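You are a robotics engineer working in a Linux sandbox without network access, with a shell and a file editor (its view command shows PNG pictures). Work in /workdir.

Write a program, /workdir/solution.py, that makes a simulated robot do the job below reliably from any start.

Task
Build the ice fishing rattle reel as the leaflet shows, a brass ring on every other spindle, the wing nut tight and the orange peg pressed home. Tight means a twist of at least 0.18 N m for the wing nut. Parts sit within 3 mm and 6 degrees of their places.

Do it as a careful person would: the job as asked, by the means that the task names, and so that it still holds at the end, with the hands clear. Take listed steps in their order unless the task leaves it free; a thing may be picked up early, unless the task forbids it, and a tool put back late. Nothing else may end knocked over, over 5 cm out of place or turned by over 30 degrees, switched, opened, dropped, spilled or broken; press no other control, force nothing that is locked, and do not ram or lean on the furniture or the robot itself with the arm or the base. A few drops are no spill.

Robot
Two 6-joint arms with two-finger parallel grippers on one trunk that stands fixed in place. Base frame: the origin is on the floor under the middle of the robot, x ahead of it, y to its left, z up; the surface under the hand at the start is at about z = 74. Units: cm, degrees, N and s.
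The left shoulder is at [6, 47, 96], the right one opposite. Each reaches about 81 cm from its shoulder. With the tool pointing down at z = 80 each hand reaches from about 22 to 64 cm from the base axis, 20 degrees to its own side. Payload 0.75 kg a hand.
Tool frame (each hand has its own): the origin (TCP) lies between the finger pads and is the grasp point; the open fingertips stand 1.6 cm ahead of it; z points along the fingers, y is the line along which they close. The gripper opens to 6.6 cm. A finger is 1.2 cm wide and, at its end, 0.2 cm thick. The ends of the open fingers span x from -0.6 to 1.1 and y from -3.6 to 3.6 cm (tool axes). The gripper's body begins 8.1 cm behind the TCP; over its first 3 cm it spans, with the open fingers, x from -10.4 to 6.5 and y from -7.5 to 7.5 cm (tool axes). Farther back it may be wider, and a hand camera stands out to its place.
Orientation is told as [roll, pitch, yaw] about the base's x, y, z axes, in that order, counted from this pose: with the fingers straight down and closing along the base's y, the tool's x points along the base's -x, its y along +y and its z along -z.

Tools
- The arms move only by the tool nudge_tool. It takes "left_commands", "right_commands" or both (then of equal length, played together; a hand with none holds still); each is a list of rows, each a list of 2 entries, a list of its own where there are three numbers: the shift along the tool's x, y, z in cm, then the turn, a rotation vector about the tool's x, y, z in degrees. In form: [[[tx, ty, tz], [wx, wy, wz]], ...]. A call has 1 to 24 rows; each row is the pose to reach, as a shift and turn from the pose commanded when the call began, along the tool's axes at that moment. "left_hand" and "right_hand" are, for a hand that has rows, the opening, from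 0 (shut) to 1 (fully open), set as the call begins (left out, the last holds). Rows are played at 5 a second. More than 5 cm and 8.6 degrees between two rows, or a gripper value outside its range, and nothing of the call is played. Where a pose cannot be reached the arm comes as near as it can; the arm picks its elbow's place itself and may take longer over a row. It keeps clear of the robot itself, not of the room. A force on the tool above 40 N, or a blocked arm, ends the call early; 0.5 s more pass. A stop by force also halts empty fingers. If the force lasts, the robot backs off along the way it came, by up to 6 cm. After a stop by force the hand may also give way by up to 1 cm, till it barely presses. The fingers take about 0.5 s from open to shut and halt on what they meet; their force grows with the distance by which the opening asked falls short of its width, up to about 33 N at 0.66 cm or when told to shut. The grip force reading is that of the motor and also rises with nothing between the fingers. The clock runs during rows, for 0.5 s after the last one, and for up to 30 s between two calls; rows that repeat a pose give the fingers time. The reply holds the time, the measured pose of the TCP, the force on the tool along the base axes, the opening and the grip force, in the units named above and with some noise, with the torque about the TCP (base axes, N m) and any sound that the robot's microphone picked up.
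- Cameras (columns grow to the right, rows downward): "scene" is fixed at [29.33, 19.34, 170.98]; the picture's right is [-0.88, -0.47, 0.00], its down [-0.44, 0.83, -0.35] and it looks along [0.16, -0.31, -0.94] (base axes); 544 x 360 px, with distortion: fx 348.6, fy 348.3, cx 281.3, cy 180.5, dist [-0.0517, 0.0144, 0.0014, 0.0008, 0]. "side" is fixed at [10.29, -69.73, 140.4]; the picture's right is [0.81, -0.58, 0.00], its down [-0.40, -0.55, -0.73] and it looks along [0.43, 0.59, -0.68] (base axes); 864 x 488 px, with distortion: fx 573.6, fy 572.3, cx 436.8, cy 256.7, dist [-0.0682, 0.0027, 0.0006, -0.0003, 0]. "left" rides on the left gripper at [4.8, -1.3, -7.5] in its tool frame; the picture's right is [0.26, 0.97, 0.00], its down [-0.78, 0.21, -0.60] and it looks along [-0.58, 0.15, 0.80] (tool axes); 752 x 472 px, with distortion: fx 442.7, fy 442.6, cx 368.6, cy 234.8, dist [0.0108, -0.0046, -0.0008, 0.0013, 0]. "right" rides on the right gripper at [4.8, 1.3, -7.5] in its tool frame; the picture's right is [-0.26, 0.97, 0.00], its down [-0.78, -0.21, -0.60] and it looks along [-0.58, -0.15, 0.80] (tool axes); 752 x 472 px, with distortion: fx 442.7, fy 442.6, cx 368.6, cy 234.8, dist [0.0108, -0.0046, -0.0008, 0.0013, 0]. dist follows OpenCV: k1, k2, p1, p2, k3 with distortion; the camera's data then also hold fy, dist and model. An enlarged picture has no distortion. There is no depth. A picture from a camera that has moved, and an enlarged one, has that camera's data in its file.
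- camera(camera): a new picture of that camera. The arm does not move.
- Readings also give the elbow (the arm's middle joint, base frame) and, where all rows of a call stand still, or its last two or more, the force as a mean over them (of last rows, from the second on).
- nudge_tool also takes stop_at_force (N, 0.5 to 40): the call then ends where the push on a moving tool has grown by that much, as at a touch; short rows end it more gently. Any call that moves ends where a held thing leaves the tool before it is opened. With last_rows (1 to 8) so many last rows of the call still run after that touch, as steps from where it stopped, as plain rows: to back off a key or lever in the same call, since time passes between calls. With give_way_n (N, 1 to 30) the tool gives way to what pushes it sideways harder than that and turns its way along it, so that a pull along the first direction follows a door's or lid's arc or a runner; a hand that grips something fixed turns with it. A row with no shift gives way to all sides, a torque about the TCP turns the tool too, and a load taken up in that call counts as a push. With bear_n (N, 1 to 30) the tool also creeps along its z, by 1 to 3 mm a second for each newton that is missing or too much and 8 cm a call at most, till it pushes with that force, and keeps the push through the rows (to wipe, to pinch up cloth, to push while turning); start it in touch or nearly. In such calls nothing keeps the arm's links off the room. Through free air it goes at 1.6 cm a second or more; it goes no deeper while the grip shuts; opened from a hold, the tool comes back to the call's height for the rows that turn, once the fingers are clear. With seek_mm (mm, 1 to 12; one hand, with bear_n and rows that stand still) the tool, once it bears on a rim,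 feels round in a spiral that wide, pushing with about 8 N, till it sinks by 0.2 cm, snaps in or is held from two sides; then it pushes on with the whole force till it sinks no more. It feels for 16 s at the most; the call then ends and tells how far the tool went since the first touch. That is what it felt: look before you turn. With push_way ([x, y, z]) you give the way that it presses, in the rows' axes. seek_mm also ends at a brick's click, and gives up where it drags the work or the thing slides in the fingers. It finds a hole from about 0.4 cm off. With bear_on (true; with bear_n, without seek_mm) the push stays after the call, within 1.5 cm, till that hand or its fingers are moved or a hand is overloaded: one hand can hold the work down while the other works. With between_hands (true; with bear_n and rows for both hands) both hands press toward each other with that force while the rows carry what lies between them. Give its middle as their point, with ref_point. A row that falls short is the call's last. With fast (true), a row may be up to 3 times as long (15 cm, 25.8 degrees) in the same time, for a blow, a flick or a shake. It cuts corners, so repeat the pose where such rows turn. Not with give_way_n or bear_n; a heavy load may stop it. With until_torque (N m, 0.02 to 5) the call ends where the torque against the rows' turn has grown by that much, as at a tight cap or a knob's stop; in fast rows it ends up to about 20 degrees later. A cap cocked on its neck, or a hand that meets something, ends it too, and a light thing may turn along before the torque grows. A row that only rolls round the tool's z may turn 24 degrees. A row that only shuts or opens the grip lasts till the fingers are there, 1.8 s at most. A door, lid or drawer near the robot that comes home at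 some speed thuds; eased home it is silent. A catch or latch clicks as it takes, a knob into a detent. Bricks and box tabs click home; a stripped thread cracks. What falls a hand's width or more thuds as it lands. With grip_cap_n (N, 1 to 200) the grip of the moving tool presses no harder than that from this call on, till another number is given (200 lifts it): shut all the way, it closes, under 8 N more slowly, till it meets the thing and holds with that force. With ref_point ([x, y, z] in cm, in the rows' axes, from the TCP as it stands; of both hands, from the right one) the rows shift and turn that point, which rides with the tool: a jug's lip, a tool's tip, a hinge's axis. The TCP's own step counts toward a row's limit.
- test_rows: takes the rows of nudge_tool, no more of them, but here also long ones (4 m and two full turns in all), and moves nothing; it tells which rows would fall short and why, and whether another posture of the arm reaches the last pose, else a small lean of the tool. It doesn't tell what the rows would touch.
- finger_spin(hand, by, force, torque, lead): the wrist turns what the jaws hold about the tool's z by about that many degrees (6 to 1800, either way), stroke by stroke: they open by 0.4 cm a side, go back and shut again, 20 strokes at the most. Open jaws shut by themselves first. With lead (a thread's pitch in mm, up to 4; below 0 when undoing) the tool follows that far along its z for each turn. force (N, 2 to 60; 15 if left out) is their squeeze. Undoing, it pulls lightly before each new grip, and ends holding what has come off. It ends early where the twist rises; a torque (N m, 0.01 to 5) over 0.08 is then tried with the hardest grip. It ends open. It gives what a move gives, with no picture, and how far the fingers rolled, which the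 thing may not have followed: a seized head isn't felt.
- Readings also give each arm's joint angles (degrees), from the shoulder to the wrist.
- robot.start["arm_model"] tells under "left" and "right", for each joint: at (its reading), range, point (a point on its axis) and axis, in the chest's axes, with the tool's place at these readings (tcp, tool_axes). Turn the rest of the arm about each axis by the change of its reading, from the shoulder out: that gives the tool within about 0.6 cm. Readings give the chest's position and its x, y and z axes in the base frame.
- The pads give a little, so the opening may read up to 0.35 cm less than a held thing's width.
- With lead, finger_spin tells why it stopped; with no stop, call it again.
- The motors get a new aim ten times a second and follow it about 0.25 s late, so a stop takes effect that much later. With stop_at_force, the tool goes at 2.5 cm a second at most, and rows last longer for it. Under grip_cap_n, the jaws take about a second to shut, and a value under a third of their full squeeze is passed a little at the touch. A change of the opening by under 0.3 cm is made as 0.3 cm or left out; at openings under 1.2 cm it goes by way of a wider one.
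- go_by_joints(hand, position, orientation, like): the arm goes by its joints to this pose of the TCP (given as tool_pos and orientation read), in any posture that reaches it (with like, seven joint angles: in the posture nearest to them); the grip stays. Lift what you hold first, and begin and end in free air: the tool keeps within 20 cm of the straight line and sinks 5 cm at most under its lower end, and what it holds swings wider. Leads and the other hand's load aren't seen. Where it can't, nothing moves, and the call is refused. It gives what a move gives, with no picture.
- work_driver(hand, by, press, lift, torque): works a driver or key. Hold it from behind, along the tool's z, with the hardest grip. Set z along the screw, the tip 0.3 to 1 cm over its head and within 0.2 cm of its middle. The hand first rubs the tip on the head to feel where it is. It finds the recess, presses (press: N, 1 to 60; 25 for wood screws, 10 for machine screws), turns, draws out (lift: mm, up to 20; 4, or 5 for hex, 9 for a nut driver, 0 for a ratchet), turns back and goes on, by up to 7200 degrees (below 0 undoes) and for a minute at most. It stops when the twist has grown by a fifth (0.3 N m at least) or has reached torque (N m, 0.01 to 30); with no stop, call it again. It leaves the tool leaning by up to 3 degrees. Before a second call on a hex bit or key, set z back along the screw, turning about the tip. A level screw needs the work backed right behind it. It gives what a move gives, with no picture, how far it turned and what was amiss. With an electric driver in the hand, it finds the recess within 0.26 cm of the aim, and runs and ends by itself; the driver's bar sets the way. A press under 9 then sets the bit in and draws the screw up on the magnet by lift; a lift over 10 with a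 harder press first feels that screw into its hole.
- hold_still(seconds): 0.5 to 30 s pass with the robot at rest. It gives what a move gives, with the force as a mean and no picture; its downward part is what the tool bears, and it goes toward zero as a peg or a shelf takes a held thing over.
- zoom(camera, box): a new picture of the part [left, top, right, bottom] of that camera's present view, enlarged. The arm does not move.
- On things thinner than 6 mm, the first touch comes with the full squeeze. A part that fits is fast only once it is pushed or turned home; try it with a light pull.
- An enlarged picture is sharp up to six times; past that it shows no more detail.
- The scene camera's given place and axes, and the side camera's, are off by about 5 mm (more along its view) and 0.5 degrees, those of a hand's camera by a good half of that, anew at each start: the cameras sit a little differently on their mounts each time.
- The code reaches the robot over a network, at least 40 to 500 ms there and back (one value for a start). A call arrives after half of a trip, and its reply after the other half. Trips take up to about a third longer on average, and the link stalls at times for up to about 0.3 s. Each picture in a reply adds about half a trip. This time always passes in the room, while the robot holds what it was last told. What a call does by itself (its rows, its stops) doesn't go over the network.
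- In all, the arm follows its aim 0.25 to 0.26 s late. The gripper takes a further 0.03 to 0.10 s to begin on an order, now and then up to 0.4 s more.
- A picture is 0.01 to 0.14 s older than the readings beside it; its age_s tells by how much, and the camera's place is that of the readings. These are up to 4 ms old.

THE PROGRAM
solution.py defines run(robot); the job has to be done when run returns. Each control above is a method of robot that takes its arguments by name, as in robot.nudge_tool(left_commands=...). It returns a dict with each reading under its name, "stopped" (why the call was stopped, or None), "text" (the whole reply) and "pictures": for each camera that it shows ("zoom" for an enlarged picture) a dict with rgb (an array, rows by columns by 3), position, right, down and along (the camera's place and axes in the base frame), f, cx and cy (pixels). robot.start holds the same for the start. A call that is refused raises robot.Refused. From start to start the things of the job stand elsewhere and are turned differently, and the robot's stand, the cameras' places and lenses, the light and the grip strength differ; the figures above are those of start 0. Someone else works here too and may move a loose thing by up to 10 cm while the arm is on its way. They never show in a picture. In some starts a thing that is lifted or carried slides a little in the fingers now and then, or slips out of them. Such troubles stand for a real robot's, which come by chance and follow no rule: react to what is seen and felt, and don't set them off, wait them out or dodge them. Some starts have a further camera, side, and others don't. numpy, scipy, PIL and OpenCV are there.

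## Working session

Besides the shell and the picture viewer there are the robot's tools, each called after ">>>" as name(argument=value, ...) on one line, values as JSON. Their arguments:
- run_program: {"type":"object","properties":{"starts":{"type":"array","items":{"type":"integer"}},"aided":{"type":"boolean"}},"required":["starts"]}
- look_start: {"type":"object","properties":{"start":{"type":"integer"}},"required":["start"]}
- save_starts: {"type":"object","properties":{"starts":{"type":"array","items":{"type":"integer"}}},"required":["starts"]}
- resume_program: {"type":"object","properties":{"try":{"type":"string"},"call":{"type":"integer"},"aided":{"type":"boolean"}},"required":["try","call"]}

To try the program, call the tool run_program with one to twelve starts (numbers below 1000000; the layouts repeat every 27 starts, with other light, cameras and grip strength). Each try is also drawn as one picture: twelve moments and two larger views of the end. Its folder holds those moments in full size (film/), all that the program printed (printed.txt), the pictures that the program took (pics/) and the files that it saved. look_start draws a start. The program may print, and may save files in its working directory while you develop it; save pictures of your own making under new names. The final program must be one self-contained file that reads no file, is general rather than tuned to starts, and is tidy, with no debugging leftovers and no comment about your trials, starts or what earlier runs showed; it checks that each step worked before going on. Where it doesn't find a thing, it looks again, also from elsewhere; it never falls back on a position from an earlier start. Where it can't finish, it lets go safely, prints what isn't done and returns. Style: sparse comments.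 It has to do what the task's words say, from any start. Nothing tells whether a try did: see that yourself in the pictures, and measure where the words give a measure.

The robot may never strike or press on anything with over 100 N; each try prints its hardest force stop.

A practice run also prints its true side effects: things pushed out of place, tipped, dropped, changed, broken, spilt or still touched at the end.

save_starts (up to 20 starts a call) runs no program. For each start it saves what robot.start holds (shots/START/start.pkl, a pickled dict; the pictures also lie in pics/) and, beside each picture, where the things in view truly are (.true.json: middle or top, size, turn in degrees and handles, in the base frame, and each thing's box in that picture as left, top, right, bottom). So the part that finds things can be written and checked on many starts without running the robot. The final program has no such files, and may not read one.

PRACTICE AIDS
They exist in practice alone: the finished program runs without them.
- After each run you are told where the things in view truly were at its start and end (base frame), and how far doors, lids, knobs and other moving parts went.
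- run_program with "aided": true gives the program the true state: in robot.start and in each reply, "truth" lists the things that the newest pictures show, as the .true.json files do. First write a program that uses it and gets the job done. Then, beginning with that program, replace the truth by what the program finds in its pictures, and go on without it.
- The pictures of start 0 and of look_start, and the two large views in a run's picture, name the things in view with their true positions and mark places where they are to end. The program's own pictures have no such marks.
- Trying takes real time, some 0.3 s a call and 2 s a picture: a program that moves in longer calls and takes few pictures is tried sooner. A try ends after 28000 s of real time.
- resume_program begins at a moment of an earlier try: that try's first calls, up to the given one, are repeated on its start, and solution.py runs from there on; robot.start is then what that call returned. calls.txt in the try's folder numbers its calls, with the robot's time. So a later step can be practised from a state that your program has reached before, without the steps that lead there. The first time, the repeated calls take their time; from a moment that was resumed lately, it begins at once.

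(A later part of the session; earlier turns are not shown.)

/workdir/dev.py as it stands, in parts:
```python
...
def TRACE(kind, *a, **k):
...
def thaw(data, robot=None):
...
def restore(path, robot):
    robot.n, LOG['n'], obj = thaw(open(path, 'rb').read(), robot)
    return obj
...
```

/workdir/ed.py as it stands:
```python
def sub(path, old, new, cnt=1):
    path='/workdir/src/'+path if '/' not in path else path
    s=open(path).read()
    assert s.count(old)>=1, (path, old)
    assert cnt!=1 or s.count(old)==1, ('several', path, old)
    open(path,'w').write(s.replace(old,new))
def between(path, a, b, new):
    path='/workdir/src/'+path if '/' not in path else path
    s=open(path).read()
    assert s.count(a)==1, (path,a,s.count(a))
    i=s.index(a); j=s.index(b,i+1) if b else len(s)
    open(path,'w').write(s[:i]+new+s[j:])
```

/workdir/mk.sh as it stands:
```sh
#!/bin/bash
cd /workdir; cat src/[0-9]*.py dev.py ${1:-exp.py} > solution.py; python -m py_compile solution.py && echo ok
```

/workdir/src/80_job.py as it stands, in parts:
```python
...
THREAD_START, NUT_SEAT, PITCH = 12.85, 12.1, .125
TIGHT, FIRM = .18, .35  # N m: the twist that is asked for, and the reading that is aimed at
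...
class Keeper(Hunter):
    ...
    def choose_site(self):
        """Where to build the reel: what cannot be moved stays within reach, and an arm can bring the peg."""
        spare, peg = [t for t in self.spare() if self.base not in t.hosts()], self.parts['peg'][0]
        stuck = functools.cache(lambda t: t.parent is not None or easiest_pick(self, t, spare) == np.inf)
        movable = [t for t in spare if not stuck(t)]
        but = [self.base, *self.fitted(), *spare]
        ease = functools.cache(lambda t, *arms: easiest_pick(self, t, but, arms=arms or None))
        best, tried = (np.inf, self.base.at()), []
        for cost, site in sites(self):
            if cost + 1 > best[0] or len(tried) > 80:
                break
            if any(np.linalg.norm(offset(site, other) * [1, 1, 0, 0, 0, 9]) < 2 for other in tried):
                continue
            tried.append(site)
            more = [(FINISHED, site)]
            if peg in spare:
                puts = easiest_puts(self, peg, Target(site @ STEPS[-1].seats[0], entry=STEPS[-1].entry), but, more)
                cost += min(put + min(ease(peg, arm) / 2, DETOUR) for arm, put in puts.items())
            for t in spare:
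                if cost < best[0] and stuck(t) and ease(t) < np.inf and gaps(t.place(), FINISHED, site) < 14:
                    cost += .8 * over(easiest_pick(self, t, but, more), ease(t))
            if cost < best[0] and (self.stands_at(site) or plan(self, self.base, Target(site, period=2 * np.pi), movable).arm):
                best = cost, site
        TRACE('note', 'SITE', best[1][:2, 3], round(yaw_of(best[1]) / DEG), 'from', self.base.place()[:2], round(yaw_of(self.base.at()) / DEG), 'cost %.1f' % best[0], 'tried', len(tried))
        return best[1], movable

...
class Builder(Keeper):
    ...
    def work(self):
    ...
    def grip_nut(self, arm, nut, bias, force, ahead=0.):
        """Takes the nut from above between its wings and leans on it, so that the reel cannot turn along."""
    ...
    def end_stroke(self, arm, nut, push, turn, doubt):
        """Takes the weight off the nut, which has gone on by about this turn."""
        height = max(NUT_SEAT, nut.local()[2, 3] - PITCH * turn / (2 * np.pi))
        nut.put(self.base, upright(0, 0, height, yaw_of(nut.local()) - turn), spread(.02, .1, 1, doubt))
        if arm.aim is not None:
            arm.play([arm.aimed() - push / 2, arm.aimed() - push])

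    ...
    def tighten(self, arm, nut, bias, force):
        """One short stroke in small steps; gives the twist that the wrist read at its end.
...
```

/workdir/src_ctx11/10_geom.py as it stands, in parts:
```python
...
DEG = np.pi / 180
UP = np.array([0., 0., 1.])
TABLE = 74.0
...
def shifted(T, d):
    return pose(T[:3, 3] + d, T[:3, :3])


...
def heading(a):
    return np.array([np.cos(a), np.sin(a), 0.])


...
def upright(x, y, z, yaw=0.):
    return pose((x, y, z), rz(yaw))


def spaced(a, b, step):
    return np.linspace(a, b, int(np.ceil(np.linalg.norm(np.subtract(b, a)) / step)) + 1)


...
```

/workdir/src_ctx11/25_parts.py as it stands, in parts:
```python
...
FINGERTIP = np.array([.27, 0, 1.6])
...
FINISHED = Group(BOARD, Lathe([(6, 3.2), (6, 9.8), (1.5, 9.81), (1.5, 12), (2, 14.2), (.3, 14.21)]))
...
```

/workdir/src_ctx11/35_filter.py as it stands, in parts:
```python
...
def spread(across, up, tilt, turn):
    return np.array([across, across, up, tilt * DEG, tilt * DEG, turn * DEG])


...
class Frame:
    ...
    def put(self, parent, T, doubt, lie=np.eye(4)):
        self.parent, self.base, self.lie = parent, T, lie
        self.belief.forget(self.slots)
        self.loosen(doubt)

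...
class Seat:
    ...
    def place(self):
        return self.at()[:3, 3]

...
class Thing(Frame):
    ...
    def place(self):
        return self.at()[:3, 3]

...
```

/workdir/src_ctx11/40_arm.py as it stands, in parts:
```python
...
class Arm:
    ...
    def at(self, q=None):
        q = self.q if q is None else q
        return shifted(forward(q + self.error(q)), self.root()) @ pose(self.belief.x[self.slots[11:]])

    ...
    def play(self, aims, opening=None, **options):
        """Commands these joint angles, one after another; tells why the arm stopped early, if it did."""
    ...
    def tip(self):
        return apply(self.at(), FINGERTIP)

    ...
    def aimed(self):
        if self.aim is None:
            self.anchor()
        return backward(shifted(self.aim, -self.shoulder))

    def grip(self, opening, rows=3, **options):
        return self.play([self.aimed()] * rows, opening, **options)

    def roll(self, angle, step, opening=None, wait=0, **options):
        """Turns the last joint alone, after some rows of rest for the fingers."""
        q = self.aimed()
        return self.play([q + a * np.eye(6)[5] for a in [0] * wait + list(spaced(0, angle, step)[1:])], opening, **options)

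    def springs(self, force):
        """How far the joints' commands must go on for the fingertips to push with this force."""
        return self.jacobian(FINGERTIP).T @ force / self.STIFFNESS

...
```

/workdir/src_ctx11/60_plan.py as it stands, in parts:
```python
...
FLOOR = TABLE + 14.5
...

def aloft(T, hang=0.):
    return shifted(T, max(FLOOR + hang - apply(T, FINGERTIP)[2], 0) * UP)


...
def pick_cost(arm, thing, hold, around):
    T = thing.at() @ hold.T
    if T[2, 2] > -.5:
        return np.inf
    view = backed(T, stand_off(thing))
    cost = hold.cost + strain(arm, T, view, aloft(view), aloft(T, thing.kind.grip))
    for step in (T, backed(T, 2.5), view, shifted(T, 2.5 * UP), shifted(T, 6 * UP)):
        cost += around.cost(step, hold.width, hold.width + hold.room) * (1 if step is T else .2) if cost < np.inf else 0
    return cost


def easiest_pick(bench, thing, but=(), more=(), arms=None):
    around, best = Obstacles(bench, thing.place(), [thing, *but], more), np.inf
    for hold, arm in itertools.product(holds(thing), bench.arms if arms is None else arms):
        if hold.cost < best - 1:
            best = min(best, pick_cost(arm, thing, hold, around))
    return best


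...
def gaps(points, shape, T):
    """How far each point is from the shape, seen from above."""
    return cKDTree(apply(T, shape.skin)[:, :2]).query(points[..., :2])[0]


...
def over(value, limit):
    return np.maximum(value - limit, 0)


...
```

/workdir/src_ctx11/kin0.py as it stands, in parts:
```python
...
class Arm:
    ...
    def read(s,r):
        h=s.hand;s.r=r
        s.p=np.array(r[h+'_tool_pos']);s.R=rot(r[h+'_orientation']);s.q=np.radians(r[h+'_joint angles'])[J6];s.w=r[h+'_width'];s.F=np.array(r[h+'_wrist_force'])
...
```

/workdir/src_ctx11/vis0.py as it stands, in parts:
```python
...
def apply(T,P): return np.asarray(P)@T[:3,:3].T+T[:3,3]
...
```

```bash
cd /workdir; sed -n '/MOUNT wing nut/,$p' runs/068_start355/log.txt | grep -v "^  lower" | cut -c1-110 | head -150
```

```text
MOUNT wing nut (44,-8) r tilt 28 w 3.9+1.4 hc 0.1 drop 0 cost 1.0
  land [ 0.01 -0.14 -0.03]
  gripped wing nut 3.74 [0.04 0.14 0.03]
  [64] seen reel arm share 0.56 odd 0.3 [ 0.01  0.   -0.01] [ 0.01  0.01 -0.  ]
  doubt wing nut 0.062 [np.True_, np.True_]
  nut start [ 0.11  0.1  -0.  ]
  seated wing nut [0.   0.01 0.06] 0.3
== call 313 t 734 pic 66 screw_down
  nut at [-0.01  0.02 12.91] base [41.09  8.48]
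    land [-0.02 -0.04  0.07]
  stroke 0 109 1.57 z 87.05 False
    land [ 0.01 -0.08 -0.09]
  stroke 1 181 1.51 z 87.15 False
    land [-0.04  0.   -0.13]
  stroke 2 179 1.51 z 87.13 False
  nut at [ 0.    0.01 12.73] base [41.12  8.42]
    land [ 0.13 -0.13  0.2 ]
    land [-0.06 -0.05 -0.15]
  stroke 3 196 1.58 z 86.91 False
    land [0.03 0.14 0.13]
  stroke 4 180 1.51 z 86.92 False
    land [-0.05 -0.04 -0.01]
  stroke 5 180 1.53 z 86.81 False
  nut at [ 0.    0.01 12.54] base [41.13  8.45]
    land [-0.03  0.06 -0.02]
  stroke 6 197 1.51 z 86.94 False
    land [-0.05 -0.2  -0.06]
  stroke 7 180 1.58 z 86.61 False
    land [0.03 0.13 0.12]
  stroke 8 180 1.55 z 86.55 False
  nut at [ 0.    0.01 12.35] base [41.14  8.51]
    land [ 0.06 -0.13 -0.05]
  stroke 9 195 1.57 z 86.40 False
    land [-0.04  0.13  0.03]
  stroke 10 180 1.49 z 86.68 False
    land [-0.03 -0.04 -0.14]
  stroke 11 180 1.51 z 86.48 False
  nut at [ 0.    0.01 12.17] base [41.2   8.55]
    land [0.03 0.12 0.11]
  stroke 12 158 1.6 z 86.28 True
  nut at [-0.    0.01 12.14] base [41.14  8.55]
    land [ 0.06 -0.1  -0.  ]
    turn 4 z -0.06 w 1.64 0.07
  nut at [-0.    0.01 12.17] base [41.07  8.55]
  tight? twist 0.00 cage 0 nut -123 force 11
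    land [ 0.14 -0.06 -0.09]
    turn 4 z 0.10 w 1.60 0.04
    turn 10 z -0.07 w 1.66 0.04
  nut at [-0.    0.   12.17] base [41.08  8.58]
  tight? twist 0.04 cage 0 nut -123 force 11
    land [0.05 0.07 0.07]
    turn 4 z 0.24 w 1.57 0.06
    turn 9 z 0.08 w 1.60 0.07
    turn 14 z -0.03 w 1.64 0.04
  nut at [-0.    0.   12.18] base [41.04  8.66]
  tight? twist 0.04 cage -1 nut -123 force 11
    land [-0.06 -0.03  0.02]
    turn 4 z 0.10 w 1.60 0.08
    turn 10 z -0.03 w 1.64 0.02
  nut at [-0.    0.   12.18] base [41.01  8.68]
  tight? twist 0.02 cage 0 nut -123 force 11
    land [-0.08 -0.1   0.05]
    turn 4 z 0.38 w 1.51 0.13
    turn 9 z 0.34 w 1.53 0.17
    turn 14 z 0.33 w 1.53 0.21
    turn 19 z 0.31 w 1.53 0.24
    turn 24 z 0.31 w 1.53 0.2
    turn 29 z 0.31 w 1.55 0.27
    turn 32 z 0.29 w 1.55 0.25
    turn 37 z 0.30 w 1.55 0.32
    turn 39 z 0.28 w 1.55 0.29
    turn 42 z 0.29 w 1.55 0.35
  nut at [ 0.01  0.01 12.15] base [40.9  8.7]
  tight? twist 0.29 cage 3 nut -156 force 11
    land [-0.06 -0.01 -0.02]
    turn 4 z 0.14 w 1.58 0.07
    turn 10 z 0.04 w 1.62 0.05
    turn 14 z 0.00 w 1.64 0.16
    turn 19 z 0.01 w 1.64 0.23
    turn 23 z -0.02 w 1.66 0.27
  nut at [ 0.01  0.01 12.16] base [40.48  8.48]
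  tight? twist 0.23 cage 6 nut -156 force 11
    land [ 0.01  0.03 -0.02]
    turn 5 z 0.15 w 1.58 0.09
    turn 10 z 0.04 w 1.62 0.05
    turn 14 z 0.03 w 1.64 0.2
    turn 17 z 0.02 w 1.67 0.36
    turn 21 z -0.04 w 1.66 0.32
  nut at [ 0.01  0.01 12.16] base [40.12  8.34]
  tight? twist 0.32 cage 5 nut -157 force 11
    land [-0.04  0.01  0.01]
    turn 4 z 0.17 w 1.58 0.07
    turn 9 z 0.03 w 1.64 0.13
    turn 13 z -0.00 w 1.66 0.23
  nut at [ 0.    0.01 12.16] base [40.09  8.35]
  tight? twist 0.13 cage 0 nut -157 force 11
    land [-0.09  0.02 -0.08]
    turn 5 z 0.13 w 1.60 0.07
    turn 9 z 0.02 w 1.64 0.14
    turn 13 z 0.00 w 1.66 0.27
    turn 16 z -0.01 w 1.67 0.33
  nut at [ 0.    0.   12.16] base [39.97  8.32]
  tight? twist 0.27 cage 2 nut -158 force 11
    land [-0.07 -0.03  0.05]
    turn 5 z 0.10 w 1.60 0.05
    turn 9 z 0.05 w 1.64 0.13
    turn 13 z 0.00 w 1.67 0.26
    turn 16 z -0.04 w 1.67 0.29
  nut at [ 0.    0.   12.16] base [39.76  8.25]
  tight? twist 0.26 cage 3 nut -158 force 11
    land [ 0.04  0.03 -0.02]
    turn 4 z -0.01 w 1.64 0.11
  nut at [ 0.    0.   12.17] base [39.77  8.23]
  tight? twist 0.00 cage 0 nut -158 force 11
    land [-0.06 -0.    0.02]
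    turn 5 z 0.06 w 1.60 0.07
    turn 9 z -0.03 w 1.64 0.13
  nut at [ 0.    0.   12.19] base [39.78  8.27]
  tight? twist 0.07 cage 0 nut -158 force 11
the wing nut did not come tight; looking again
== call 495 t 1050 pic 84 survey
STOCK lost: [] located []
== call 504 t 1056 pic 84 audit
== call 504 t 1056 pic 84 screw_down
  nut at [ 0.    0.01 12.17] base [39.82  8.26]
    land [-0.05 -0.18  0.04]
  stroke 0 30 1.58 z 86.21 True
  nut at [ 0.01  0.   12.17] base [39.78  8.26]
    land [-0.11 -0.14 -0.05]
    turn 5 z 0.01 w 1.62 0.07
    turn 8 z -0.08 w 1.64 0.37
  nut at [ 0.01  0.   12.17] base [39.71  8.24]
  tight? twist 0.22 cage 1 nut -163 force 11
    land [-0.05 -0.09  0.02]
    turn 4 z 0.10 w 1.60 0.02
    turn 9 z -0.01 w 1.64 0.15
  nut at [ 0.    0.   12.18] base [39.74  8.24]
  tight? twist 0.02 cage 0 nut -163 force 11
    land [-0.09  0.01 -0.06]
    turn 4 z 0.11 w 1.60 0.07
    turn 9 z 0.05 w 1.64 0.14
    turn 13 z 0.03 w 1.66 0.34
    turn 16 z 0.01 w 1.67 0.35
    turn 19 z -0.03 w 1.69 0.36
  nut at [ 0.    0.   12.17] base [39.47  8.17]
  tight? twist 0.35 cage 4 nut -163 force 11
    land [0.05 0.06 0.02]
    turn 5 z 0.16 w 1.58 0.05
    turn 10 z 0.04 w 1.64 0.06
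    turn 14 z -0.00 w 1.64 0.24
```

```bash
cd /workdir; for s in 351 352 353 354 356 358 359 360 361 362; do echo "-- $s"; grep "^    turn\|tight?" runs/068_start$s/log.txt | awk '/turn/{printf "%s:%s/%s ",$2,$4,$7} /tight/{print ""}'; done; sed -n 110,223p src/40_arm.py
```

```text
-- 351
3:0.36/0.19 9:0.35/0.17 13:0.35/0.2 19:0.32/0.2 24:0.28/0.19 28:0.27/0.24 33:0.26/0.22 38:0.26/0.27 41:0.26/0.3 44:0.26/0.35 
4:0.36/0.16 9:0.33/0.15 14:0.31/0.18 18:0.31/0.28 21:0.30/0.35 23:0.30/0.32 26:0.30/0.38 29:0.30/0.43 
-- 352
3:0.58/0.15 9:0.53/0.11 13:0.51/0.19 18:0.51/0.21 23:0.50/0.19 28:0.50/0.26 31:0.50/0.29 34:0.49/0.26 37:0.49/0.29 39:0.49/0.32 
4:0.34/0.19 9:0.30/0.14 13:0.29/0.25 18:0.29/0.31 21:0.28/0.31 24:0.28/0.36 27:0.28/0.37 
-- 353
3:0.52/0.19 8:0.52/0.22 14:0.51/0.24 18:0.51/0.22 23:0.48/0.17 29:0.46/0.19 33:0.46/0.23 38:0.45/0.28 41:0.45/0.28 44:0.45/0.32 
3:0.27/0.19 8:0.24/0.19 13:0.23/0.29 16:0.23/0.34 19:0.23/0.31 22:0.23/0.4 24:0.23/0.38 
-- 354
4:0.34/0.2 8:0.28/0.12 14:0.24/0.17 19:0.24/0.28 21:0.23/0.24 26:0.23/0.26 29:0.23/0.25 34:0.23/0.28 37:0.23/0.32 40:0.22/0.28 
3:0.36/0.26 6:0.36/0.3 9:0.36/0.34 12:0.35/0.35 15:0.35/0.36 18:0.35/0.38 
-- 356
4:0.45/0.22 9:0.42/0.16 14:0.38/0.16 18:0.38/0.24 24:0.37/0.25 28:0.37/0.3 31:0.37/0.3 34:0.37/0.3 37:0.37/0.32 39:0.37/0.32 
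3:0.43/0.18 9:0.38/0.19 13:0.37/0.34 15:0.37/0.35 18:0.37/0.37 21:0.37/0.4 
-- 358
3:0.56/0.18 8:0.56/0.19 14:0.56/0.21 18:0.55/0.24 23:0.53/0.19 28:0.51/0.18 33:0.50/0.23 38:0.48/0.31 41:0.48/0.24 46:0.49/0.34 
4:0.54/0.21 9:0.52/0.19 13:0.50/0.24 18:0.49/0.3 21:0.48/0.35 23:0.48/0.39 26:0.49/0.41 
-- 359
4:0.31/0.16 9:0.27/0.19 13:0.25/0.19 18:0.25/0.23 23:0.25/0.23 28:0.24/0.28 31:0.23/0.29 34:0.23/0.28 37:0.24/0.34 39:0.22/0.36 
4:0.47/0.16 8:0.43/0.27 11:0.42/0.3 14:0.42/0.33 17:0.42/0.33 19:0.42/0.36 23:0.41/0.42 
-- 360
4:0.33/0.17 9:0.33/0.16 13:0.33/0.23 18:0.30/0.22 24:0.24/0.13 29:0.20/0.16 33:0.20/0.22 38:0.19/0.25 43:0.19/0.31 46:0.19/0.29 
4:0.53/0.2 9:0.49/0.16 13:0.47/0.27 16:0.46/0.34 19:0.46/0.35 22:0.46/0.33 24:0.45/0.36 28:0.45/0.36 
-- 361
4:0.41/0.16 9:0.41/0.16 14:0.40/0.2 19:0.39/0.22 24:0.33/0.16 29:0.31/0.25 34:0.31/0.26 36:0.30/0.31 40:0.30/0.25 44:0.29/0.29 
4:0.54/0.14 9:0.48/0.2 13:0.47/0.33 16:0.47/0.33 19:0.46/0.34 21:0.46/0.32 24:0.46/0.39 27:0.46/0.45 
-- 362
4:0.49/0.2 9:0.48/0.2 13:0.46/0.23 19:0.43/0.17 24:0.41/0.12 29:0.39/0.2 33:0.39/0.26 36:0.38/0.26 39:0.38/0.3 42:0.38/0.32 
4:0.59/0.18 9:0.54/0.13 14:0.50/0.08 18:0.49/0.29 21:0.49/0.36 24:0.49/0.35 26:0.49/0.37 29:0.50/0.45 
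                steps = np.array([offset(a, b).reshape(2, 3) for a, b in zip(between, between[1:])])
                if (np.linalg.norm(steps, axis=2) < [4.7, turn]).all():
                    break
            poses += between[1:]
            last = q
        if opening is not None:
            options[self.side + '_hand'] = float(np.clip(opening / FULL_OPENING, 0, 1))
        for i in range(1, len(poses), 24):
            rows = [offset(self.aim, T) for T in poses[i:i + 24]]
            options[self.side + '_commands'] = [[x[:3].tolist(), (x[3:] / DEG).tolist()] for x in rows]
            try:
                reply = self.robot.nudge_tool(**options)
            except self.robot.Refused as refusal:
                self.aim = None
                raise Trouble(f'the {self.side} arm did not take a move ({refusal})') from None
            self.aim = poses[i + len(rows) - 1]
            self.snapped |= 'snap' in reply['text']
            stopped = 'out of reach' if 'out of reach' in reply['text'] else reply['stopped']
            for arm in self.pair:
                arm.take(reply)
                if reply['stopped'] or stopped and arm is self:
                    arm.aim = None
            TRACE('reply', self)
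            for arm in self.pair:
                if arm.load and ('left the tool' in reply['text'] or arm.width < .25):
                    part, arm.load = arm.load, None
                    part.lose()
                    raise Trouble(f'the {part.name} slipped out of the fingers')
            if stopped:
                return stopped

    def lead(self, q, way):
        """How far the command must be ahead of joints that move this way, against weight and friction."""
        load = loads(q)
        return self.trim[0] - self.SAG * load + way * (self.PLAY[0] + self.PLAY[1] * np.abs(load) + self.trim[1])

    def follow(self, path, opening=None, free=True, extra=0., **options):
        """Goes along a path of joint readings and eases into its end."""
        if self.aim is None:
            self.anchor()
        way, aims, mark, q0 = np.zeros(6), [], self.q, self.q
        before = path[-2] if len(path) > 1 else self.q
        if np.abs(path[-1] - before).max() > DEG:
            path = path[:-1] + [before + k * (path[-1] - before) for k in (.6, .9, 1)]
        for q in path:
            moved = np.abs(q - mark) > np.array([.03, .05, .06, .1, .1, .15]) * DEG
            way, mark = np.where(moved, np.sign(q - mark), way), np.where(moved, q, mark)
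            aims.append(q + self.lead(q, way))
        aims = list(np.array(aims) + extra)
        stopped = self.play(aims + aims[-1:], opening, **options)
        short = path[-1] - self.q
        TRACE('move', self, q0, path, aims[-1], way, free, stopped)
        if stopped == 'out of reach':
            stopped = self.play(aims[-1:] * 2)
        if free and stopped:
            raise Trouble(f'the {self.side} arm was stopped on its way')
        if free and np.abs(short).max() > 2.5 * DEG:
            self.aim = None
        elif free:
            self.trim += .12 * np.clip(short, -.5 * DEG, .5 * DEG) * [np.abs(way), .5 * way]
        return stopped

    def tip(self):
        return apply(self.at(), FINGERTIP)

    def hang(self, T):
        """How far the load hangs under the fingertips with the tool at this pose."""
        if self.load is None:
            return 0.
        return apply(T, FINGERTIP)[2] - apply(T @ self.load.local(), self.load.shape.skin)[:, 2].min() + .5

    def jacobian(self, point):
        return np.array([apply(self.at(self.q + d), point) - apply(self.at(), point) for d in np.eye(6) * 1e-4]).T / 1e-4

    def line(self, start, goal, step):
        """Joint readings along a straight line of the tool."""
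        x = offset(start, goal)
        n = int(max(np.linalg.norm(x[:3]) / step, np.linalg.norm(x[3:]) / (2.2 * step * DEG))) + 1
        return [self.joints(bump(start, x * k / n)) for k in range(1, n + 1)]

    def glide(self, goal, step=1.5, **options):
        return self.follow(self.line(self.at(), goal, step), **options)

    def aimed(self):
        if self.aim is None:
            self.anchor()
        return backward(shifted(self.aim, -self.shoulder))

    def grip(self, opening, rows=3, **options):
        return self.play([self.aimed()] * rows, opening, **options)

    def roll(self, angle, step, opening=None, wait=0, **options):
        """Turns the last joint alone, after some rows of rest for the fingers."""
        q = self.aimed()
        return self.play([q + a * np.eye(6)[5] for a in [0] * wait + list(spaced(0, angle, step)[1:])], opening, **options)

    def springs(self, force):
        """How far the joints' commands must go on for the fingertips to push with this force."""
        return self.jacobian(FINGERTIP).T @ force / self.STIFFNESS

    def arc(self, q0, q1, floor):
        """Joint readings from one posture to another, raised where the fingertips would dip under the floor."""
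        A, B = self.at(q0), self.at(q1)
        n = int(max(np.abs(q1 - q0).max() / (6 * DEG), np.linalg.norm(A[:3, 3] - B[:3, 3]) / 3.5)) + 1
        path = []
        for k in range(1, n):
            q = q0 + (q1 - q0) * k / n
            for _ in range(3):
                tip = apply(self.at(q), FINGERTIP) - self.shoulder
                q[1] -= max(floor - self.shoulder[2] - tip[2], 0) / max(np.hypot(tip[0], tip[1]), 20)
            path.append(q)
        return path + [q1]
```

```bash
cd /workdir; cp -r src src_ctx12a; cat > e8.py <<'E'
from ed import *
sub('src/60_plan.py','''def aloft(T, hang=0.):
    return shifted(T, max(FLOOR + hang - apply(T, FINGERTIP)[2], 0) * UP)
''','''def lifted(T, rise):
    """Straight up, or at a slant near the robot's platform, which overhangs the bench."""
    return shifted(T, rise * (UP + np.clip((24 - apply(T, FINGERTIP)[0]) / 12, 0, .4) * heading(0)))


def aloft(T, hang=0.):
    return lifted(T, over(FLOOR + hang, apply(T, FINGERTIP)[2]))
''')
sub('src/60_plan.py','view, shifted(T, 2.5 * UP), shifted(T, 6 * UP)):','view, lifted(T, 2.5), lifted(T, 6)):')
sub('src/80_job.py','gaps(t.place(), FINISHED, site) < 14:','gaps(t.place(), FINISHED, site) < 16:')
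E
cat ed.py; PYTHONPATH=/workdir python e8.py; cat > t.py <<'E'
from lib import *
call,pic,b=thaw(open('runs/068_start357/ck_22.pkl','rb').read())
rng=np.random.default_rng(0)
for name in ['wing nut','peg','ring','spacer','sleeve','spindle','disc']:
    t=b.parts[name][0]
    for x in ([19.5,20,21,22] if name!='disc' else [23,24,25]):
        out=[]
        for k in range(14):
            lie=t.kind.lies[0]
            t.put(None,upright(x,rng.uniform(-32,32),TABLE,rng.uniform(0,7)),spread(.1,.1,.1,1),lie)
            out.append(easiest_pick(b,t,b.things))
        print(name,x,np.round(out,1))
E
time python t.py
```

```text
def sub(path, old, new, cnt=1):
    path='/workdir/src/'+path if '/' not in path else path
    s=open(path).read()
    assert s.count(old)>=1, (path, old)
    assert cnt!=1 or s.count(old)==1, ('several', path, old)
    open(path,'w').write(s.replace(old,new))
def between(path, a, b, new):
    path='/workdir/src/'+path if '/' not in path else path
    s=open(path).read()
    assert s.count(a)==1, (path,a,s.count(a))
    i=s.index(a); j=s.index(b,i+1) if b else len(s)
    open(path,'w').write(s[:i]+new+s[j:])
wing nut 19.5 [2.3 4.  2.8 3.1 2.5 2.7 3.  2.9 4.4 2.8 inf 1.5 2.9 4.6]
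wing nut 20 [1.3 2.6 2.4 inf 2.5 4.2 4.7 3.7 2.5 1.8 3.  1.2 2.9 3.6]
wing nut 21 [2.7 2.5 1.  3.7 1.  2.6 3.  2.5 2.7 2.6 2.7 3.3 2.7 2.6]
wing nut 22 [1.1 2.5 1.4 2.7 2.8 2.8 2.9 3.5 0.9 2.6 2.6 2.4 1.4 2.5]
peg 19.5 [0.8 4.2 2.2 2.2 3.  inf 4.9 6.  inf inf inf 3.5 7.4 4.7]
peg 20 [inf inf 0.7 1.6 1.4 4.1 5.7 4.9 inf 1.4 2.7 1.6 inf 0.8]
peg 21 [2.6 0.9 4.7 1.5 0.8 7.  5.1 5.  5.5 0.7 6.4 2.6 1.3 5.1]
peg 22 [1.4 5.  4.9 4.9 4.7 0.1 4.9 2.4 4.4 2.4 1.7 1.8 1.6 0. ]
ring 19.5 [1.7 1.3 1.3 1.4 1.  1.8 1.2 1.2 1.3 1.2 1.2 1.3 2.2 1.2]
ring 20 [2.4 1.1 1.6 1.2 1.2 1.2 1.1 1.1 1.1 1.2 1.2 1.2 1.3 2.3]
ring 21 [1.  1.6 1.2 1.1 1.1 1.1 1.  1.  1.2 1.1 1.5 1.5 1.1 1. ]
ring 22 [1.7 1.1 1.1 0.9 1.1 1.1 0.9 1.2 1.1 1.1 1.  1.2 0.9 1.2]
spacer 19.5 [1.2 1.2 2.2 1.3 1.1 1.3 1.2 2.4 1.1 1.5 1.2 1.3 1.5 1. ]
spacer 20 [1.6 1.1 2.4 1.  1.2 1.2 1.5 1.2 2.1 2.3 1.5 1.  1.3 1.3]
spacer 21 [1.2 1.2 1.2 1.  1.2 1.2 1.1 1.1 1.2 1.9 2.4 2.4 1.2 1.1]
spacer 22 [1.1 1.1 0.9 1.  1.2 1.  1.  1.1 1.  1.1 1.1 1.5 0.9 0.9]
sleeve 19.5 [1.3 1.4 1.3 1.1 2.6 1.5 1.9 1.2 1.3 1.3 1.2 1.2 1.2 1.9]
sleeve 20 [1.2 1.2 1.2 1.1 1.1 1.  1.  1.2 1.2 0.9 1.  1.  1.5 1.8]
sleeve 21 [1.3 1.1 1.  0.7 1.  1.  0.6 1.  0.8 0.9 0.7 0.7 1.1 1.9]
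sleeve 22 [0.7 0.7 0.5 0.7 0.8 0.5 0.6 0.6 1.  0.5 0.7 1.  1.  0.9]
spindle 19.5 [0.7 inf 1.5 inf 0.9 4.  inf inf 4.3 inf inf inf 4.9 inf]
spindle 20 [inf 3.  2.8 3.3 inf inf inf inf inf inf inf 4.3 3.1 5.2]
spindle 21 [inf inf 2.7 inf inf 4.  7.9 0.8 inf inf 2.6 4.9 inf 2.7]
spindle 22 [inf inf 3.  2.4 inf 0.1 0.  2.4 0.1 2.4 2.6 inf 2.4 2.1]
disc 23 [0.7 0.7 0.7 0.7 0.5 0.6 0.8 0.7 0.9 0.6 0.4 1.  0.7 0.9]
disc 24 [0.8 0.7 0.4 0.8 0.7 0.7 0.6 0.9 0.8 0.7 0.9 0.5 0.6 0.8]
disc 25 [0.4 0.7 1.  0.7 0.8 0.7 0.5 0.7 0.7 0.8 0.7 0.5 0.9 0.7]
real	0m51.466s
user	0m50.560s
sys	0m0.157s
```

```bash
cd /workdir; cat sim.py | head -60; cat v/ns.txt; cat exp_full.py | head -70
```

```text
from c1 import *
LOG['save']=0;LOG['verbose']=0
class Sim(Builder):
    def pick(s,t,way): s.tried.append((t,way.arm,(t.at()@way.hold.T)[:3,:3]));s.busy=way.arm;t.put(way.arm,inv(way.hold.T),np.zeros(6));way.arm.load=t;s.costs.append(f'{t.name[:3]}{way.arm.side[0].upper()}{way.cost:.0f}'+('b' if way.hold.width==BOSS else '')+('n' if way.hold.room<1 else '')+('s' if way.hold.cost-3*(way.hold.room<1)>3.9 else ''))
    def set_down(s,arm,goal,lie): arm.load.put(None,goal,np.zeros(6),lie);arm.load=None;s.costs[-1]+='*'
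    def carry_reel(s,site,way): s.pick(s.base,way);s.set_down(way.arm,site,STANDING)
    def release(s,arm,parent,T,doubt,lie=STANDING): arm.load.put(parent,T,doubt,lie);arm.load=None;arm.snapped=True
    def inspect(s,*a,**k): return [True]*12
    def enter(s,*a): pass
    start_nut=press=slide_down=post=dismiss=use=enter
    def confirm(s,*a): return 0
    def screw_down(s): s.tight=True
    def audit(s): s.audited=True
    def survey(s):
        s.costs.append('TROUBLE');s.surveyed=True
        if s.costs.count('TROUBLE')>2: raise KeyError
    def verify(s,t): return True
def load(n,cls=Sim):
    b=cls(Fake(pickle.load(open(f'shots/{n%27}/start.pkl','rb'))))
    if not os.path.exists(f'over/p{n}.pkl'):
        pic=ld(n);b.scene.put(None,pic.T,spread(.5,1,.5,.5));cam=Seat(b.scene,np.eye(4))
        b.leaflet,b.edge=Seat(b.scene,inv(pic.T)@find_leaflet(pic)),find_edge(pic)
        for a in b.arms: a.q=a.joints(pose([26,52*a.sign,102],facing(0,0)))
        b.locate_lost(pic,cam,b.things)
        pickle.dump((b.leaflet.at(),b.edge,[(t.base,t.lying()) for t in b.things]),open(f'over/p{n}.pkl','wb'))
    L,b.edge,Ts=pickle.load(open(f'over/p{n}.pkl','rb'));b.leaflet=Seat(b.scene,inv(b.scene.at())@L)
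    for t,(T,ly) in zip(b.things,Ts): t.put(t.parent,T,np.zeros(6),t.kind.lies[0] if ly else STANDING)
    return b
if __name__=="__main__":
  for n in [int(a) for a in sys.argv[1:]]:
    b=load(n);b.costs=[];t0=time.time();print(n%27,end=' ')
    b.surveyed=b.calibrated=True
    try: b.work()
    except KeyError as e: b.costs.append('TROUBLE')
    print('    ',np.round(reaches(b,b.base.place())),*b.costs,'t %.0f'%(time.time()-t0),flush=True)
27 28 29 30 31 32 33 34 35 36 37 38 282 283 284 285 286 287 288 289 290 291 292 293 294 295
final_run = run
def run(robot):
    import traceback
    log = open('log.txt', 'w'); out = sys.stdout; brief = []
    class Tee:
        def write(s, x): log.write(x); log.flush(); brief.append(x)
        def flush(s): pass
    sys.stdout = Tee(); robot = Counting(robot)
    try:
        RESUME(robot) if 'RESUME' in globals() else final_run(robot)
    except Exception:
        print('CRASH', traceback.format_exc()[-900:])
    finally:
        sys.stdout = out
    pickle.dump({k: LOG[k] for k in ('move', 'seen')}, open('LOG.pkl', 'wb'))
    text = ''.join(brief); lines = text.split('\n')
    keep = [l for l in lines if any(w in l for w in ('looking again', 'Stopped', 'built', 'thud', 'crack', 'TRUE'))]
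    print('\n'.join(l[:LOG.get("wide",150)] for l in keep[-LOG.get('keep',8):]), text[text.index('CRASH'):] if 'CRASH' in text else '', f't {LOG.get("t", 0):.0f} calls {robot.n} pics {LOG["n"]}')
```

```bash
cd /workdir; cat > e8.py <<'E'
from ed import *
between('src/80_job.py','    def tighten(self','    def screw_down','''    def tighten(self, arm, nut, bias, force):
        """One short stroke in small steps; gives the twist that the wrist read at its end.

        The push grows with the twist, since fingers that do not yet bear on the wings slide down under it.
        The stroke ends before they sink onto the collar, as their push there would ease the nut.
        """
        push, start, twists = self.grip_nut(arm, nut, bias, force / 2, 22 * DEG), arm.q[5], [0., 0.]
        floor = apply(self.base.at(), (NUT_SEAT + .08) * UP)[2]
        for _ in range(10):
            more = arm.springs(-force * np.clip(max(twists) / .22, .5, 1) * UP) - push
            push = push + more
            if arm.roll((5 if twists[-1] < .26 else 3) * DEG, 2.5 * DEG, more):
                break
            twists.append(arm.reply[arm.side + '_ft_torque'][2])
            TRACE('note', '    turn %.0f z %.2f w %.2f' % ((arm.q[5] - start) / DEG, arm.tip()[2] - floor, arm.width), twists[-1], level=1.2)
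            if min(twists[-2:]) > FIRM or twists[-1] > FIRM + .15 or arm.tip()[2] < floor:
                break
        turn = arm.q[5] - start
        arm.roll(-2 * DEG, 2 * DEG)
        self.end_stroke(arm, nut, push, turn - 8 * DEG, 12)
        arm.grip(5.6, rows=2)
        return max(min(twists[-2:]), twists[-1] - .15)

''')
between('src/40_arm.py','    def roll(self','    def springs','''    def roll(self, angle, step, push=0., **options):
        """Turns the last joint; the others stay, but for a change of their push."""
        q = self.aimed() + push
        return self.play([q + a * np.eye(6)[5] for a in spaced(0, angle, step)[1:]], **options)

''')
E
grep -n "\.roll(" src/[0-9]*.py | cut -c1-160; PYTHONPATH=/workdir python e8.py; nproc; (for g in "27 28 29 30 31 32 33" "34 35 36 37 38 282" "283 284 285 286 287 288" "289 290 291 292 293 294 295"; do python sim.py $g > v/sim_${g%% *}.txt 2>&1 & done; wait); cat v/sim_27.txt v/sim_34.txt v/sim_283.txt v/sim_289.txt | cut -c1-200
```

```text
src/55_survey.py:77:    a, b = max(zip(corners, np.roll(corners, -1, axis=0)), key=lambda side: side[1][1] - side[0][1])
src/80_job.py:477:            hard = bool(arm.roll(100 * DEG - start, 12 * DEG, until_torque=.14))
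src/80_job.py:490:            if arm.roll((5 if twists[-1] < .26 else 3) * DEG, 2.5 * DEG):
src/80_job.py:497:        arm.roll(-2 * DEG, 2 * DEG)
2
Still running in the background as job /tmp/bash_jobs.1000/6205a371819f (pid 14939).
```

```bash
cd /workdir; cat v/sim_27.txt v/sim_34.txt v/sim_283.txt v/sim_289.txt | cut -c1-200; ps aux | grep sim.py | head
```

```text
0 SITE [32.  6.] -37 from [47.46 -3.86] -82 cost 4.4 tried 1
SHIFT sleeve (34,9) l tilt 10 w 2.6+1.4 hc 0.0 drop 0 cost 0.3 to [48. 38.] standing
     [49. 59.] sleL0* reeR1* spaL2 disL1 sleL0 spiR1 spiR1 spiR1 spiR0 spiR0 spiR0 rinR3 rinR2 rinR2 disL1 wasR4 colR4 winR0 pegR1 t 69
1 SITE [29.64  5.  ] -13 from [36.91 13.33] -88 cost 7.7 tried 75
SHIFT peg (49,1) l tilt 120 w 1.6+1.4 hc 2.1 drop 0 cost 3.0 to [44.64 28.  ] lying
     [48. 57.] reeL1* spaL1 disL1 sleL1 spiR1 spiR1 spiR1 spiR0 spiR0 spiR0 rinR1 rinR1 rinL3 disL0 wasR5 colR5 winR0 pegL3* pegL1 t 361
2 SITE [41.82 -8.  ] 103 from [55.17 -5.06] 133 cost 4.1 tried 3
SHIFT peg (32,-3) l tilt 106 w 1.6+1.4 hc 1.0 drop 0 cost 1.6 to [47.82 40.  ] lying
     [66. 53.] pegL2* reeR1* spaL1 disL1 sleR1 spiR0 spiR0 spiR0 spiR0 spiR0 spiR0 rinR2 rinR1 rinR1 disL1 wasR4 colR4 winL1 pegL1 t 250
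3 SITE [32.82  7.  ] -87 from [35.4  13.67] -87 cost 2.8 tried 4
     [48. 60.] reeL1* spaL1 disL1 sleL0 spiR1 spiR2 spiR0 spiR0 spiR0 spiR0 rinL2 rinL2 rinR2 disL0 wasL4 colR5 winR1 pegR1 t 100
4 SITE [ 36. -15.] -108 from [56.36 20.61] -123 cost 12.0 tried 50
SHIFT ring (38,-10) r tilt 10 w 2.3+1.4 hc 0.0 drop 0 cost 0.3 to [ 46. -32.] standing
SHIFT peg (61,-16) r tilt -120 w 1.6+1.4 hc 2.1 drop 0 cost 4.5 to [ 48. -40.] lying
     [69. 44.] rinR0* reeL3* spaR2 disL2 sleL1 spiR0 spiR0 spiR0 spiR0 spiR0 spiR1 rinR2 rinR1 rinR1 disL1 wasR4 colL5 winL1 pegR5* pegR1 t 368
7 SITE [36.  5.] -66 from [44.85 17.  ] -66 cost 2.7 tried 1
SHIFT spacer (22,8) r tilt 35 w 2.2+1.4 hc 0.2 drop 0 cost 1.9 to [ 47. -34.] standing
SHIFT peg (30,-26) r tilt -90 w 1.6+1.4 hc 0.5 drop 0 cost 0.8 to [ 47. -34.] lying
     [52. 60.] spaR2* reeL1* spaR2 disL1 sleL0 spiR2 spiR1 spiR1 spiR0 spiR0 spiR0 rinL2 rinL2 rinR1 disL0 wasR6 colR6 winR0 pegR1* pegR1 t 223
8 SITE [37.  5.] -90 from [39.89 12.23] -90 cost 3.4 tried 6
SHIFT peg (43,-14) r tilt 90 w 1.6+1.4 hc 1.1 drop 0 cost 1.6 to [ 48. -38.] lying
     [52. 61.] reeL1* spaL2 disL0 sleL0 spiR2 spiR1 spiR1 spiR0 spiR0 spiR0 rinR3 rinR3 rinR1 disL0 wasR3 colR4 winL3b pegR2* pegR1 t 352
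9 SITE [30.18  0.  ] 3 from [48.87 14.32] -72 cost 6.2 tried 2
SHIFT ring (31,1) l tilt 10 w 2.3+1.4 hc 0.0 drop 0 cost 0.3 to [46.18 36.  ] standing
SHIFT peg (34,14) l tilt 106 w 1.6+1.4 hc 1.0 drop 0 cost 1.6 to [38.18 18.  ] lying
     [53. 53.] rinL0* reeL1* spaL2 disL1 sleL0 spiR0 spiR0 spiR0 spiR0 spiR1 spiR0 rinR1 rinL1 rinR2 disL0 wasR4 colR3 winR0 pegL2* pegL1 t 266
10 SITE [38.09  6.  ] -133 from [44.35 11.34] 107 cost 5.8 tried 6
SHIFT peg (47,-21) r tilt 90 w 1.6+1.4 hc 0.5 drop 0 cost 1.4 to [ 45.09 -26.  ] lying
     [52. 62.] reeL1* spaL2 disL1 sleL0 spiR2 spiR2 spiR0 spiR0 spiR0 spiR0 rinL2 rinR3 rinR2 disL0 wasR3 colR4 winL3b pegR1* pegR2 t 287
13 SITE [39.55 -9.  ] -138 from [ 41.04 -10.18] -168 cost 3.8 tried 11
     [65. 51.] reeR1* spaL1 disL1 sleL1 spiR0 spiR0 spiR0 spiR0 spiR0 spiR0 rinL1 rinR2 rinR1 disL1 wasR4 colR3 winR0 pegR3 t 116
14 SITE [37.36 -5.  ] -9 from [51.23 -5.56] 96 cost 6.6 tried 13
SHIFT ring (28,-8) l tilt 20 w 2.3+1.4 hc 0.0 drop 0 cost 0.8 to [27.36 12.  ] standing
     [61. 52.] rinL1* reeL5* spaL1 disL1 sleL1 spiR0 spiR0 spiR0 spiR0 spiR0 spiR0 rinL3 rinR1 rinR1 disL0 wasR5 colR4 winL1 pegR3 t 142
15 SITE [41.45 -8.  ] -144 from [52.67 -0.17] -144 cost 7.5 tried 1
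     [65. 53.] reeL1* spaL1 disL1 sleL0 spiR0 spiR0 spiR0 spiR0 spiR0 spiR0 rinR2 rinR1 rinR1 disL1 wasR4 colR4 winR2b pegR2 t 83
16 SITE [40.82 -9.  ] 107 from [ 47.65 -11.8 ] 92 cost 5.5 tried 14
SHIFT wing nut (35,-3) l tilt 10 w 3.9+1.4 hc 0.0 drop 0 cost 0.3 to [46.82 36.  ] standing
     [66. 52.] winL0* reeR0* spaL2 disL1 sleR1 spiR0 spiR0 spiR0 spiR0 spiR0 spiR0 rinR3 rinR1 rinL5 disL0 wasR4 colR3 winL3 pegR2 t 104
17 SITE [30.18  0.  ] -9 from [45.33  0.18] -9 cost 4.5 tried 2
SHIFT ring (31,0) l tilt 10 w 2.3+1.4 hc 0.0 drop 0 cost 0.3 to [44.18 18.  ] standing
     [53. 53.] rinL0* reeR1* spaL2 disL1 sleL0 spiR0 spiR0 spiR0 spiR0 spiR1 spiR0 rinR2 rinR1 rinL2 disL0 wasR4 colR3 winR3 pegR1 t 92
18 SITE [30.09  5.  ] -23 from [47.67  1.32] 97 cost 5.7 tried 6
SHIFT peg (36,-15) r tilt 74 w 1.6+1.4 hc 0.2 drop 0 cost 0.5 to [ 42.09 -24.  ] lying
     [48. 57.] reeL2* spaL2 disL1 sleL0 spiR1 spiR1 spiR0 spiR1 spiR0 spiR1 rinL2 rinL1 rinR2 disL0 wasR4 colR4 winL3b pegR1* pegR1 t 228
19 SITE [37.64  5.  ] -102 from [52.43 -0.11] -177 cost 3.9 tried 10
SHIFT sleeve (23,5) l tilt 20 w 2.6+1.4 hc 0.0 drop 0 cost 1.1 to [47.64 38.  ] standing
     [53. 61.] sleL1* reeL2* spaR2 disL1 sleL0 spiR2 spiR1 spiR1 spiR0 spiR0 spiR0 rinL2 rinR1 rinR3 disL0 wasL3 colL5 winL1 pegR5 t 166
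20 SITE [37.27  5.  ] 15 from [44.02 15.48] -90 cost 7.6 tried 7
SHIFT peg (37,8) l tilt -74 w 1.6+1.4 hc 0.2 drop 0 cost 1.2 to [47.27 42.  ] lying
SHIFT spacer (31,6) r tilt 10 w 2.2+1.4 hc 0.0 drop 0 cost 0.3 to [ 47.27 -40.  ] standing
SHIFT ring (26,3) r tilt -10 w 2.3+1.4 hc 0.4 drop 0 cost 0.6 to [ 27.27 -10.  ] standing
     [52. 61.] pegL1* spaR0* rinR1* reeL1* spaR2 disL1 sleL0 spiR1 spiR1 spiR0 spiR0 spiR0 spiR0 rinL2 rinR1 rinR1 disL0 wasR3 colR4 winL1 pegL1 t 299
21 SITE [37.73  3.  ] -100 from [48.25  3.62] -175 cost 4.8 tried 11
     [54. 59.] reeL1* spaL1 disL1 sleL0 spiR2 spiR1 spiR0 spiR0 spiR0 spiR0 rinR2 rinR1 rinR4 disL0 wasR9s colR9s winR2 pegR1 t 282
22 SITE [39.18 -6.  ] 121 from [ 58.77 -13.17] 121 cost 4.6 tried 10
SHIFT peg (30,-15) l tilt 132 w 1.6+1.4 hc 2.7 drop 0 cost 4.4 to [49.18 38.  ] lying
     [63. 53.] pegL4* reeR1* spaL2 disL1 sleL0 spiR0 spiR0 spiR0 spiR0 spiR0 spiR0 rinR2 rinR1 rinR1 disL0 wasR4 colR4 winL2b pegL1 t 195
23 SITE [39.91  6.  ] -91 from [52.7  -2.47] 179 cost 6.9 tried 4
SHIFT spacer (39,7) r tilt 20 w 2.2+1.4 hc 0.0 drop 0 cost 0.7 to [ 48.91 -40.  ] standing
SHIFT peg (33,-23) r tilt -90 w 1.6+1.4 hc 0.5 drop 0 cost 1.0 to [ 44.91 -32.  ] lying
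     [53. 63.] spaR1* reeL2* spaR2 disL1 sleL0 spiR2 spiR2 spiR0 spiR0 spiR0 spiR0 rinR2 rinR1 rinR4 disL0 wasR4 colR4 winL2 pegR1* pegR1 t 193
agent    15177  0.0  0.0   4320  2632 ?        S    17:13   0:00 grep sim.py
```

```bash
cd /workdir; ls runs/068_start355/ck_3*; cat exp_full.py > exp_t.py; cat >> exp_t.py <<'E'
def RESUME(robot):
    b=restore('/workdir/runs/068_start355/ck_313.pkl',robot); b.work()
E
./mk.sh exp_t.py
```

```text
runs/068_start355/ck_313.pkl
ok
```

>>> resume_program(try="068_start355", call=313)

```text
start 355: the program ran to its end; ended at 1064 s after 138 calls; force stops 0; side effects: none; picture: runs/069_start355/film.png
truly, at the start (base frame, cm): reel arm middle [53.5, 14.4, 80.5], turned -123.0 degrees; nylon spacer middle [28.4, 12.2, 74.6], turned 10.0 degrees; reel disc middle [38.7, 37.8, 75.2], turned -109.0 degrees; reel disc middle [54.7, 38.6, 75.2], turned -173.0 degrees; hub sleeve middle [39.5, 17.6, 75.6], turned 170.0 degrees; cage spindle middle [50.7, -7.6, 78.5], turned -90.0 degrees; cage spindle middle [55.1, -7.7, 78.5], turned -90.0 degrees; cage spindle middle [50.6, -11.6, 78.5], turned -90.0 degrees; cage spindle middle [55.0, -11.7, 78.5], turned -90.0 degrees; cage spindle middle [50.6, -15.6, 78.5], turned -90.0 degrees; cage spindle middle [55.0, -15.7, 78.5], turned -90.0 degrees; rattle ring middle [31.9, 3.0, 74.6], turned -41.0 degrees; rattle ring middle [37.5, 1.0, 74.6], turned -112.0 degrees; rattle ring middle [37.9, -11.0, 74.6], turned 40.0 degrees; drag washer middle [29.7, -5.0, 76.2], turned -109.0 degrees; steel collar middle [28.3, -9.2, 76.2], turned -109.0 degrees
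truly, at the end (base frame, cm): reel arm middle [39.4, 2.2, 80.5], turned -103.0 degrees; nylon spacer middle [40.7, 7.9, 76.6], turned -32.0 degrees; reel disc middle [40.7, 7.9, 78.4], turned -87.0 degrees; reel disc middle [40.7, 7.9, 84.0], turned 152.0 degrees; hub sleeve middle [40.7, 7.9, 81.2], turned 153.0 degrees; cage spindle middle [36.8, 9.9, 80.5], turned -86.0 degrees; cage spindle middle [37.0, 5.5, 80.5], turned -86.0 degrees; cage spindle middle [40.5, 12.2, 80.5], turned -56.0 degrees; cage spindle middle [40.9, 3.5, 80.5], turned -76.0 degrees; cage spindle middle [44.4, 10.3, 80.5], turned -41.0 degrees; cage spindle middle [44.6, 5.9, 80.5], turned -85.0 degrees; rattle ring middle [44.4, 10.3, 78.8], turned -173.0 degrees; rattle ring middle [40.8, 3.7, 78.8], turned -64.0 degrees; rattle ring middle [36.8, 9.9, 78.8], turned -61.0 degrees; drag washer middle [40.7, 7.9, 85.4], turned -59.0 degrees; steel collar middle [40.7, 7.9, 85.8], turned -89.0 degrees
  t 1064 calls 451 pics 81
```

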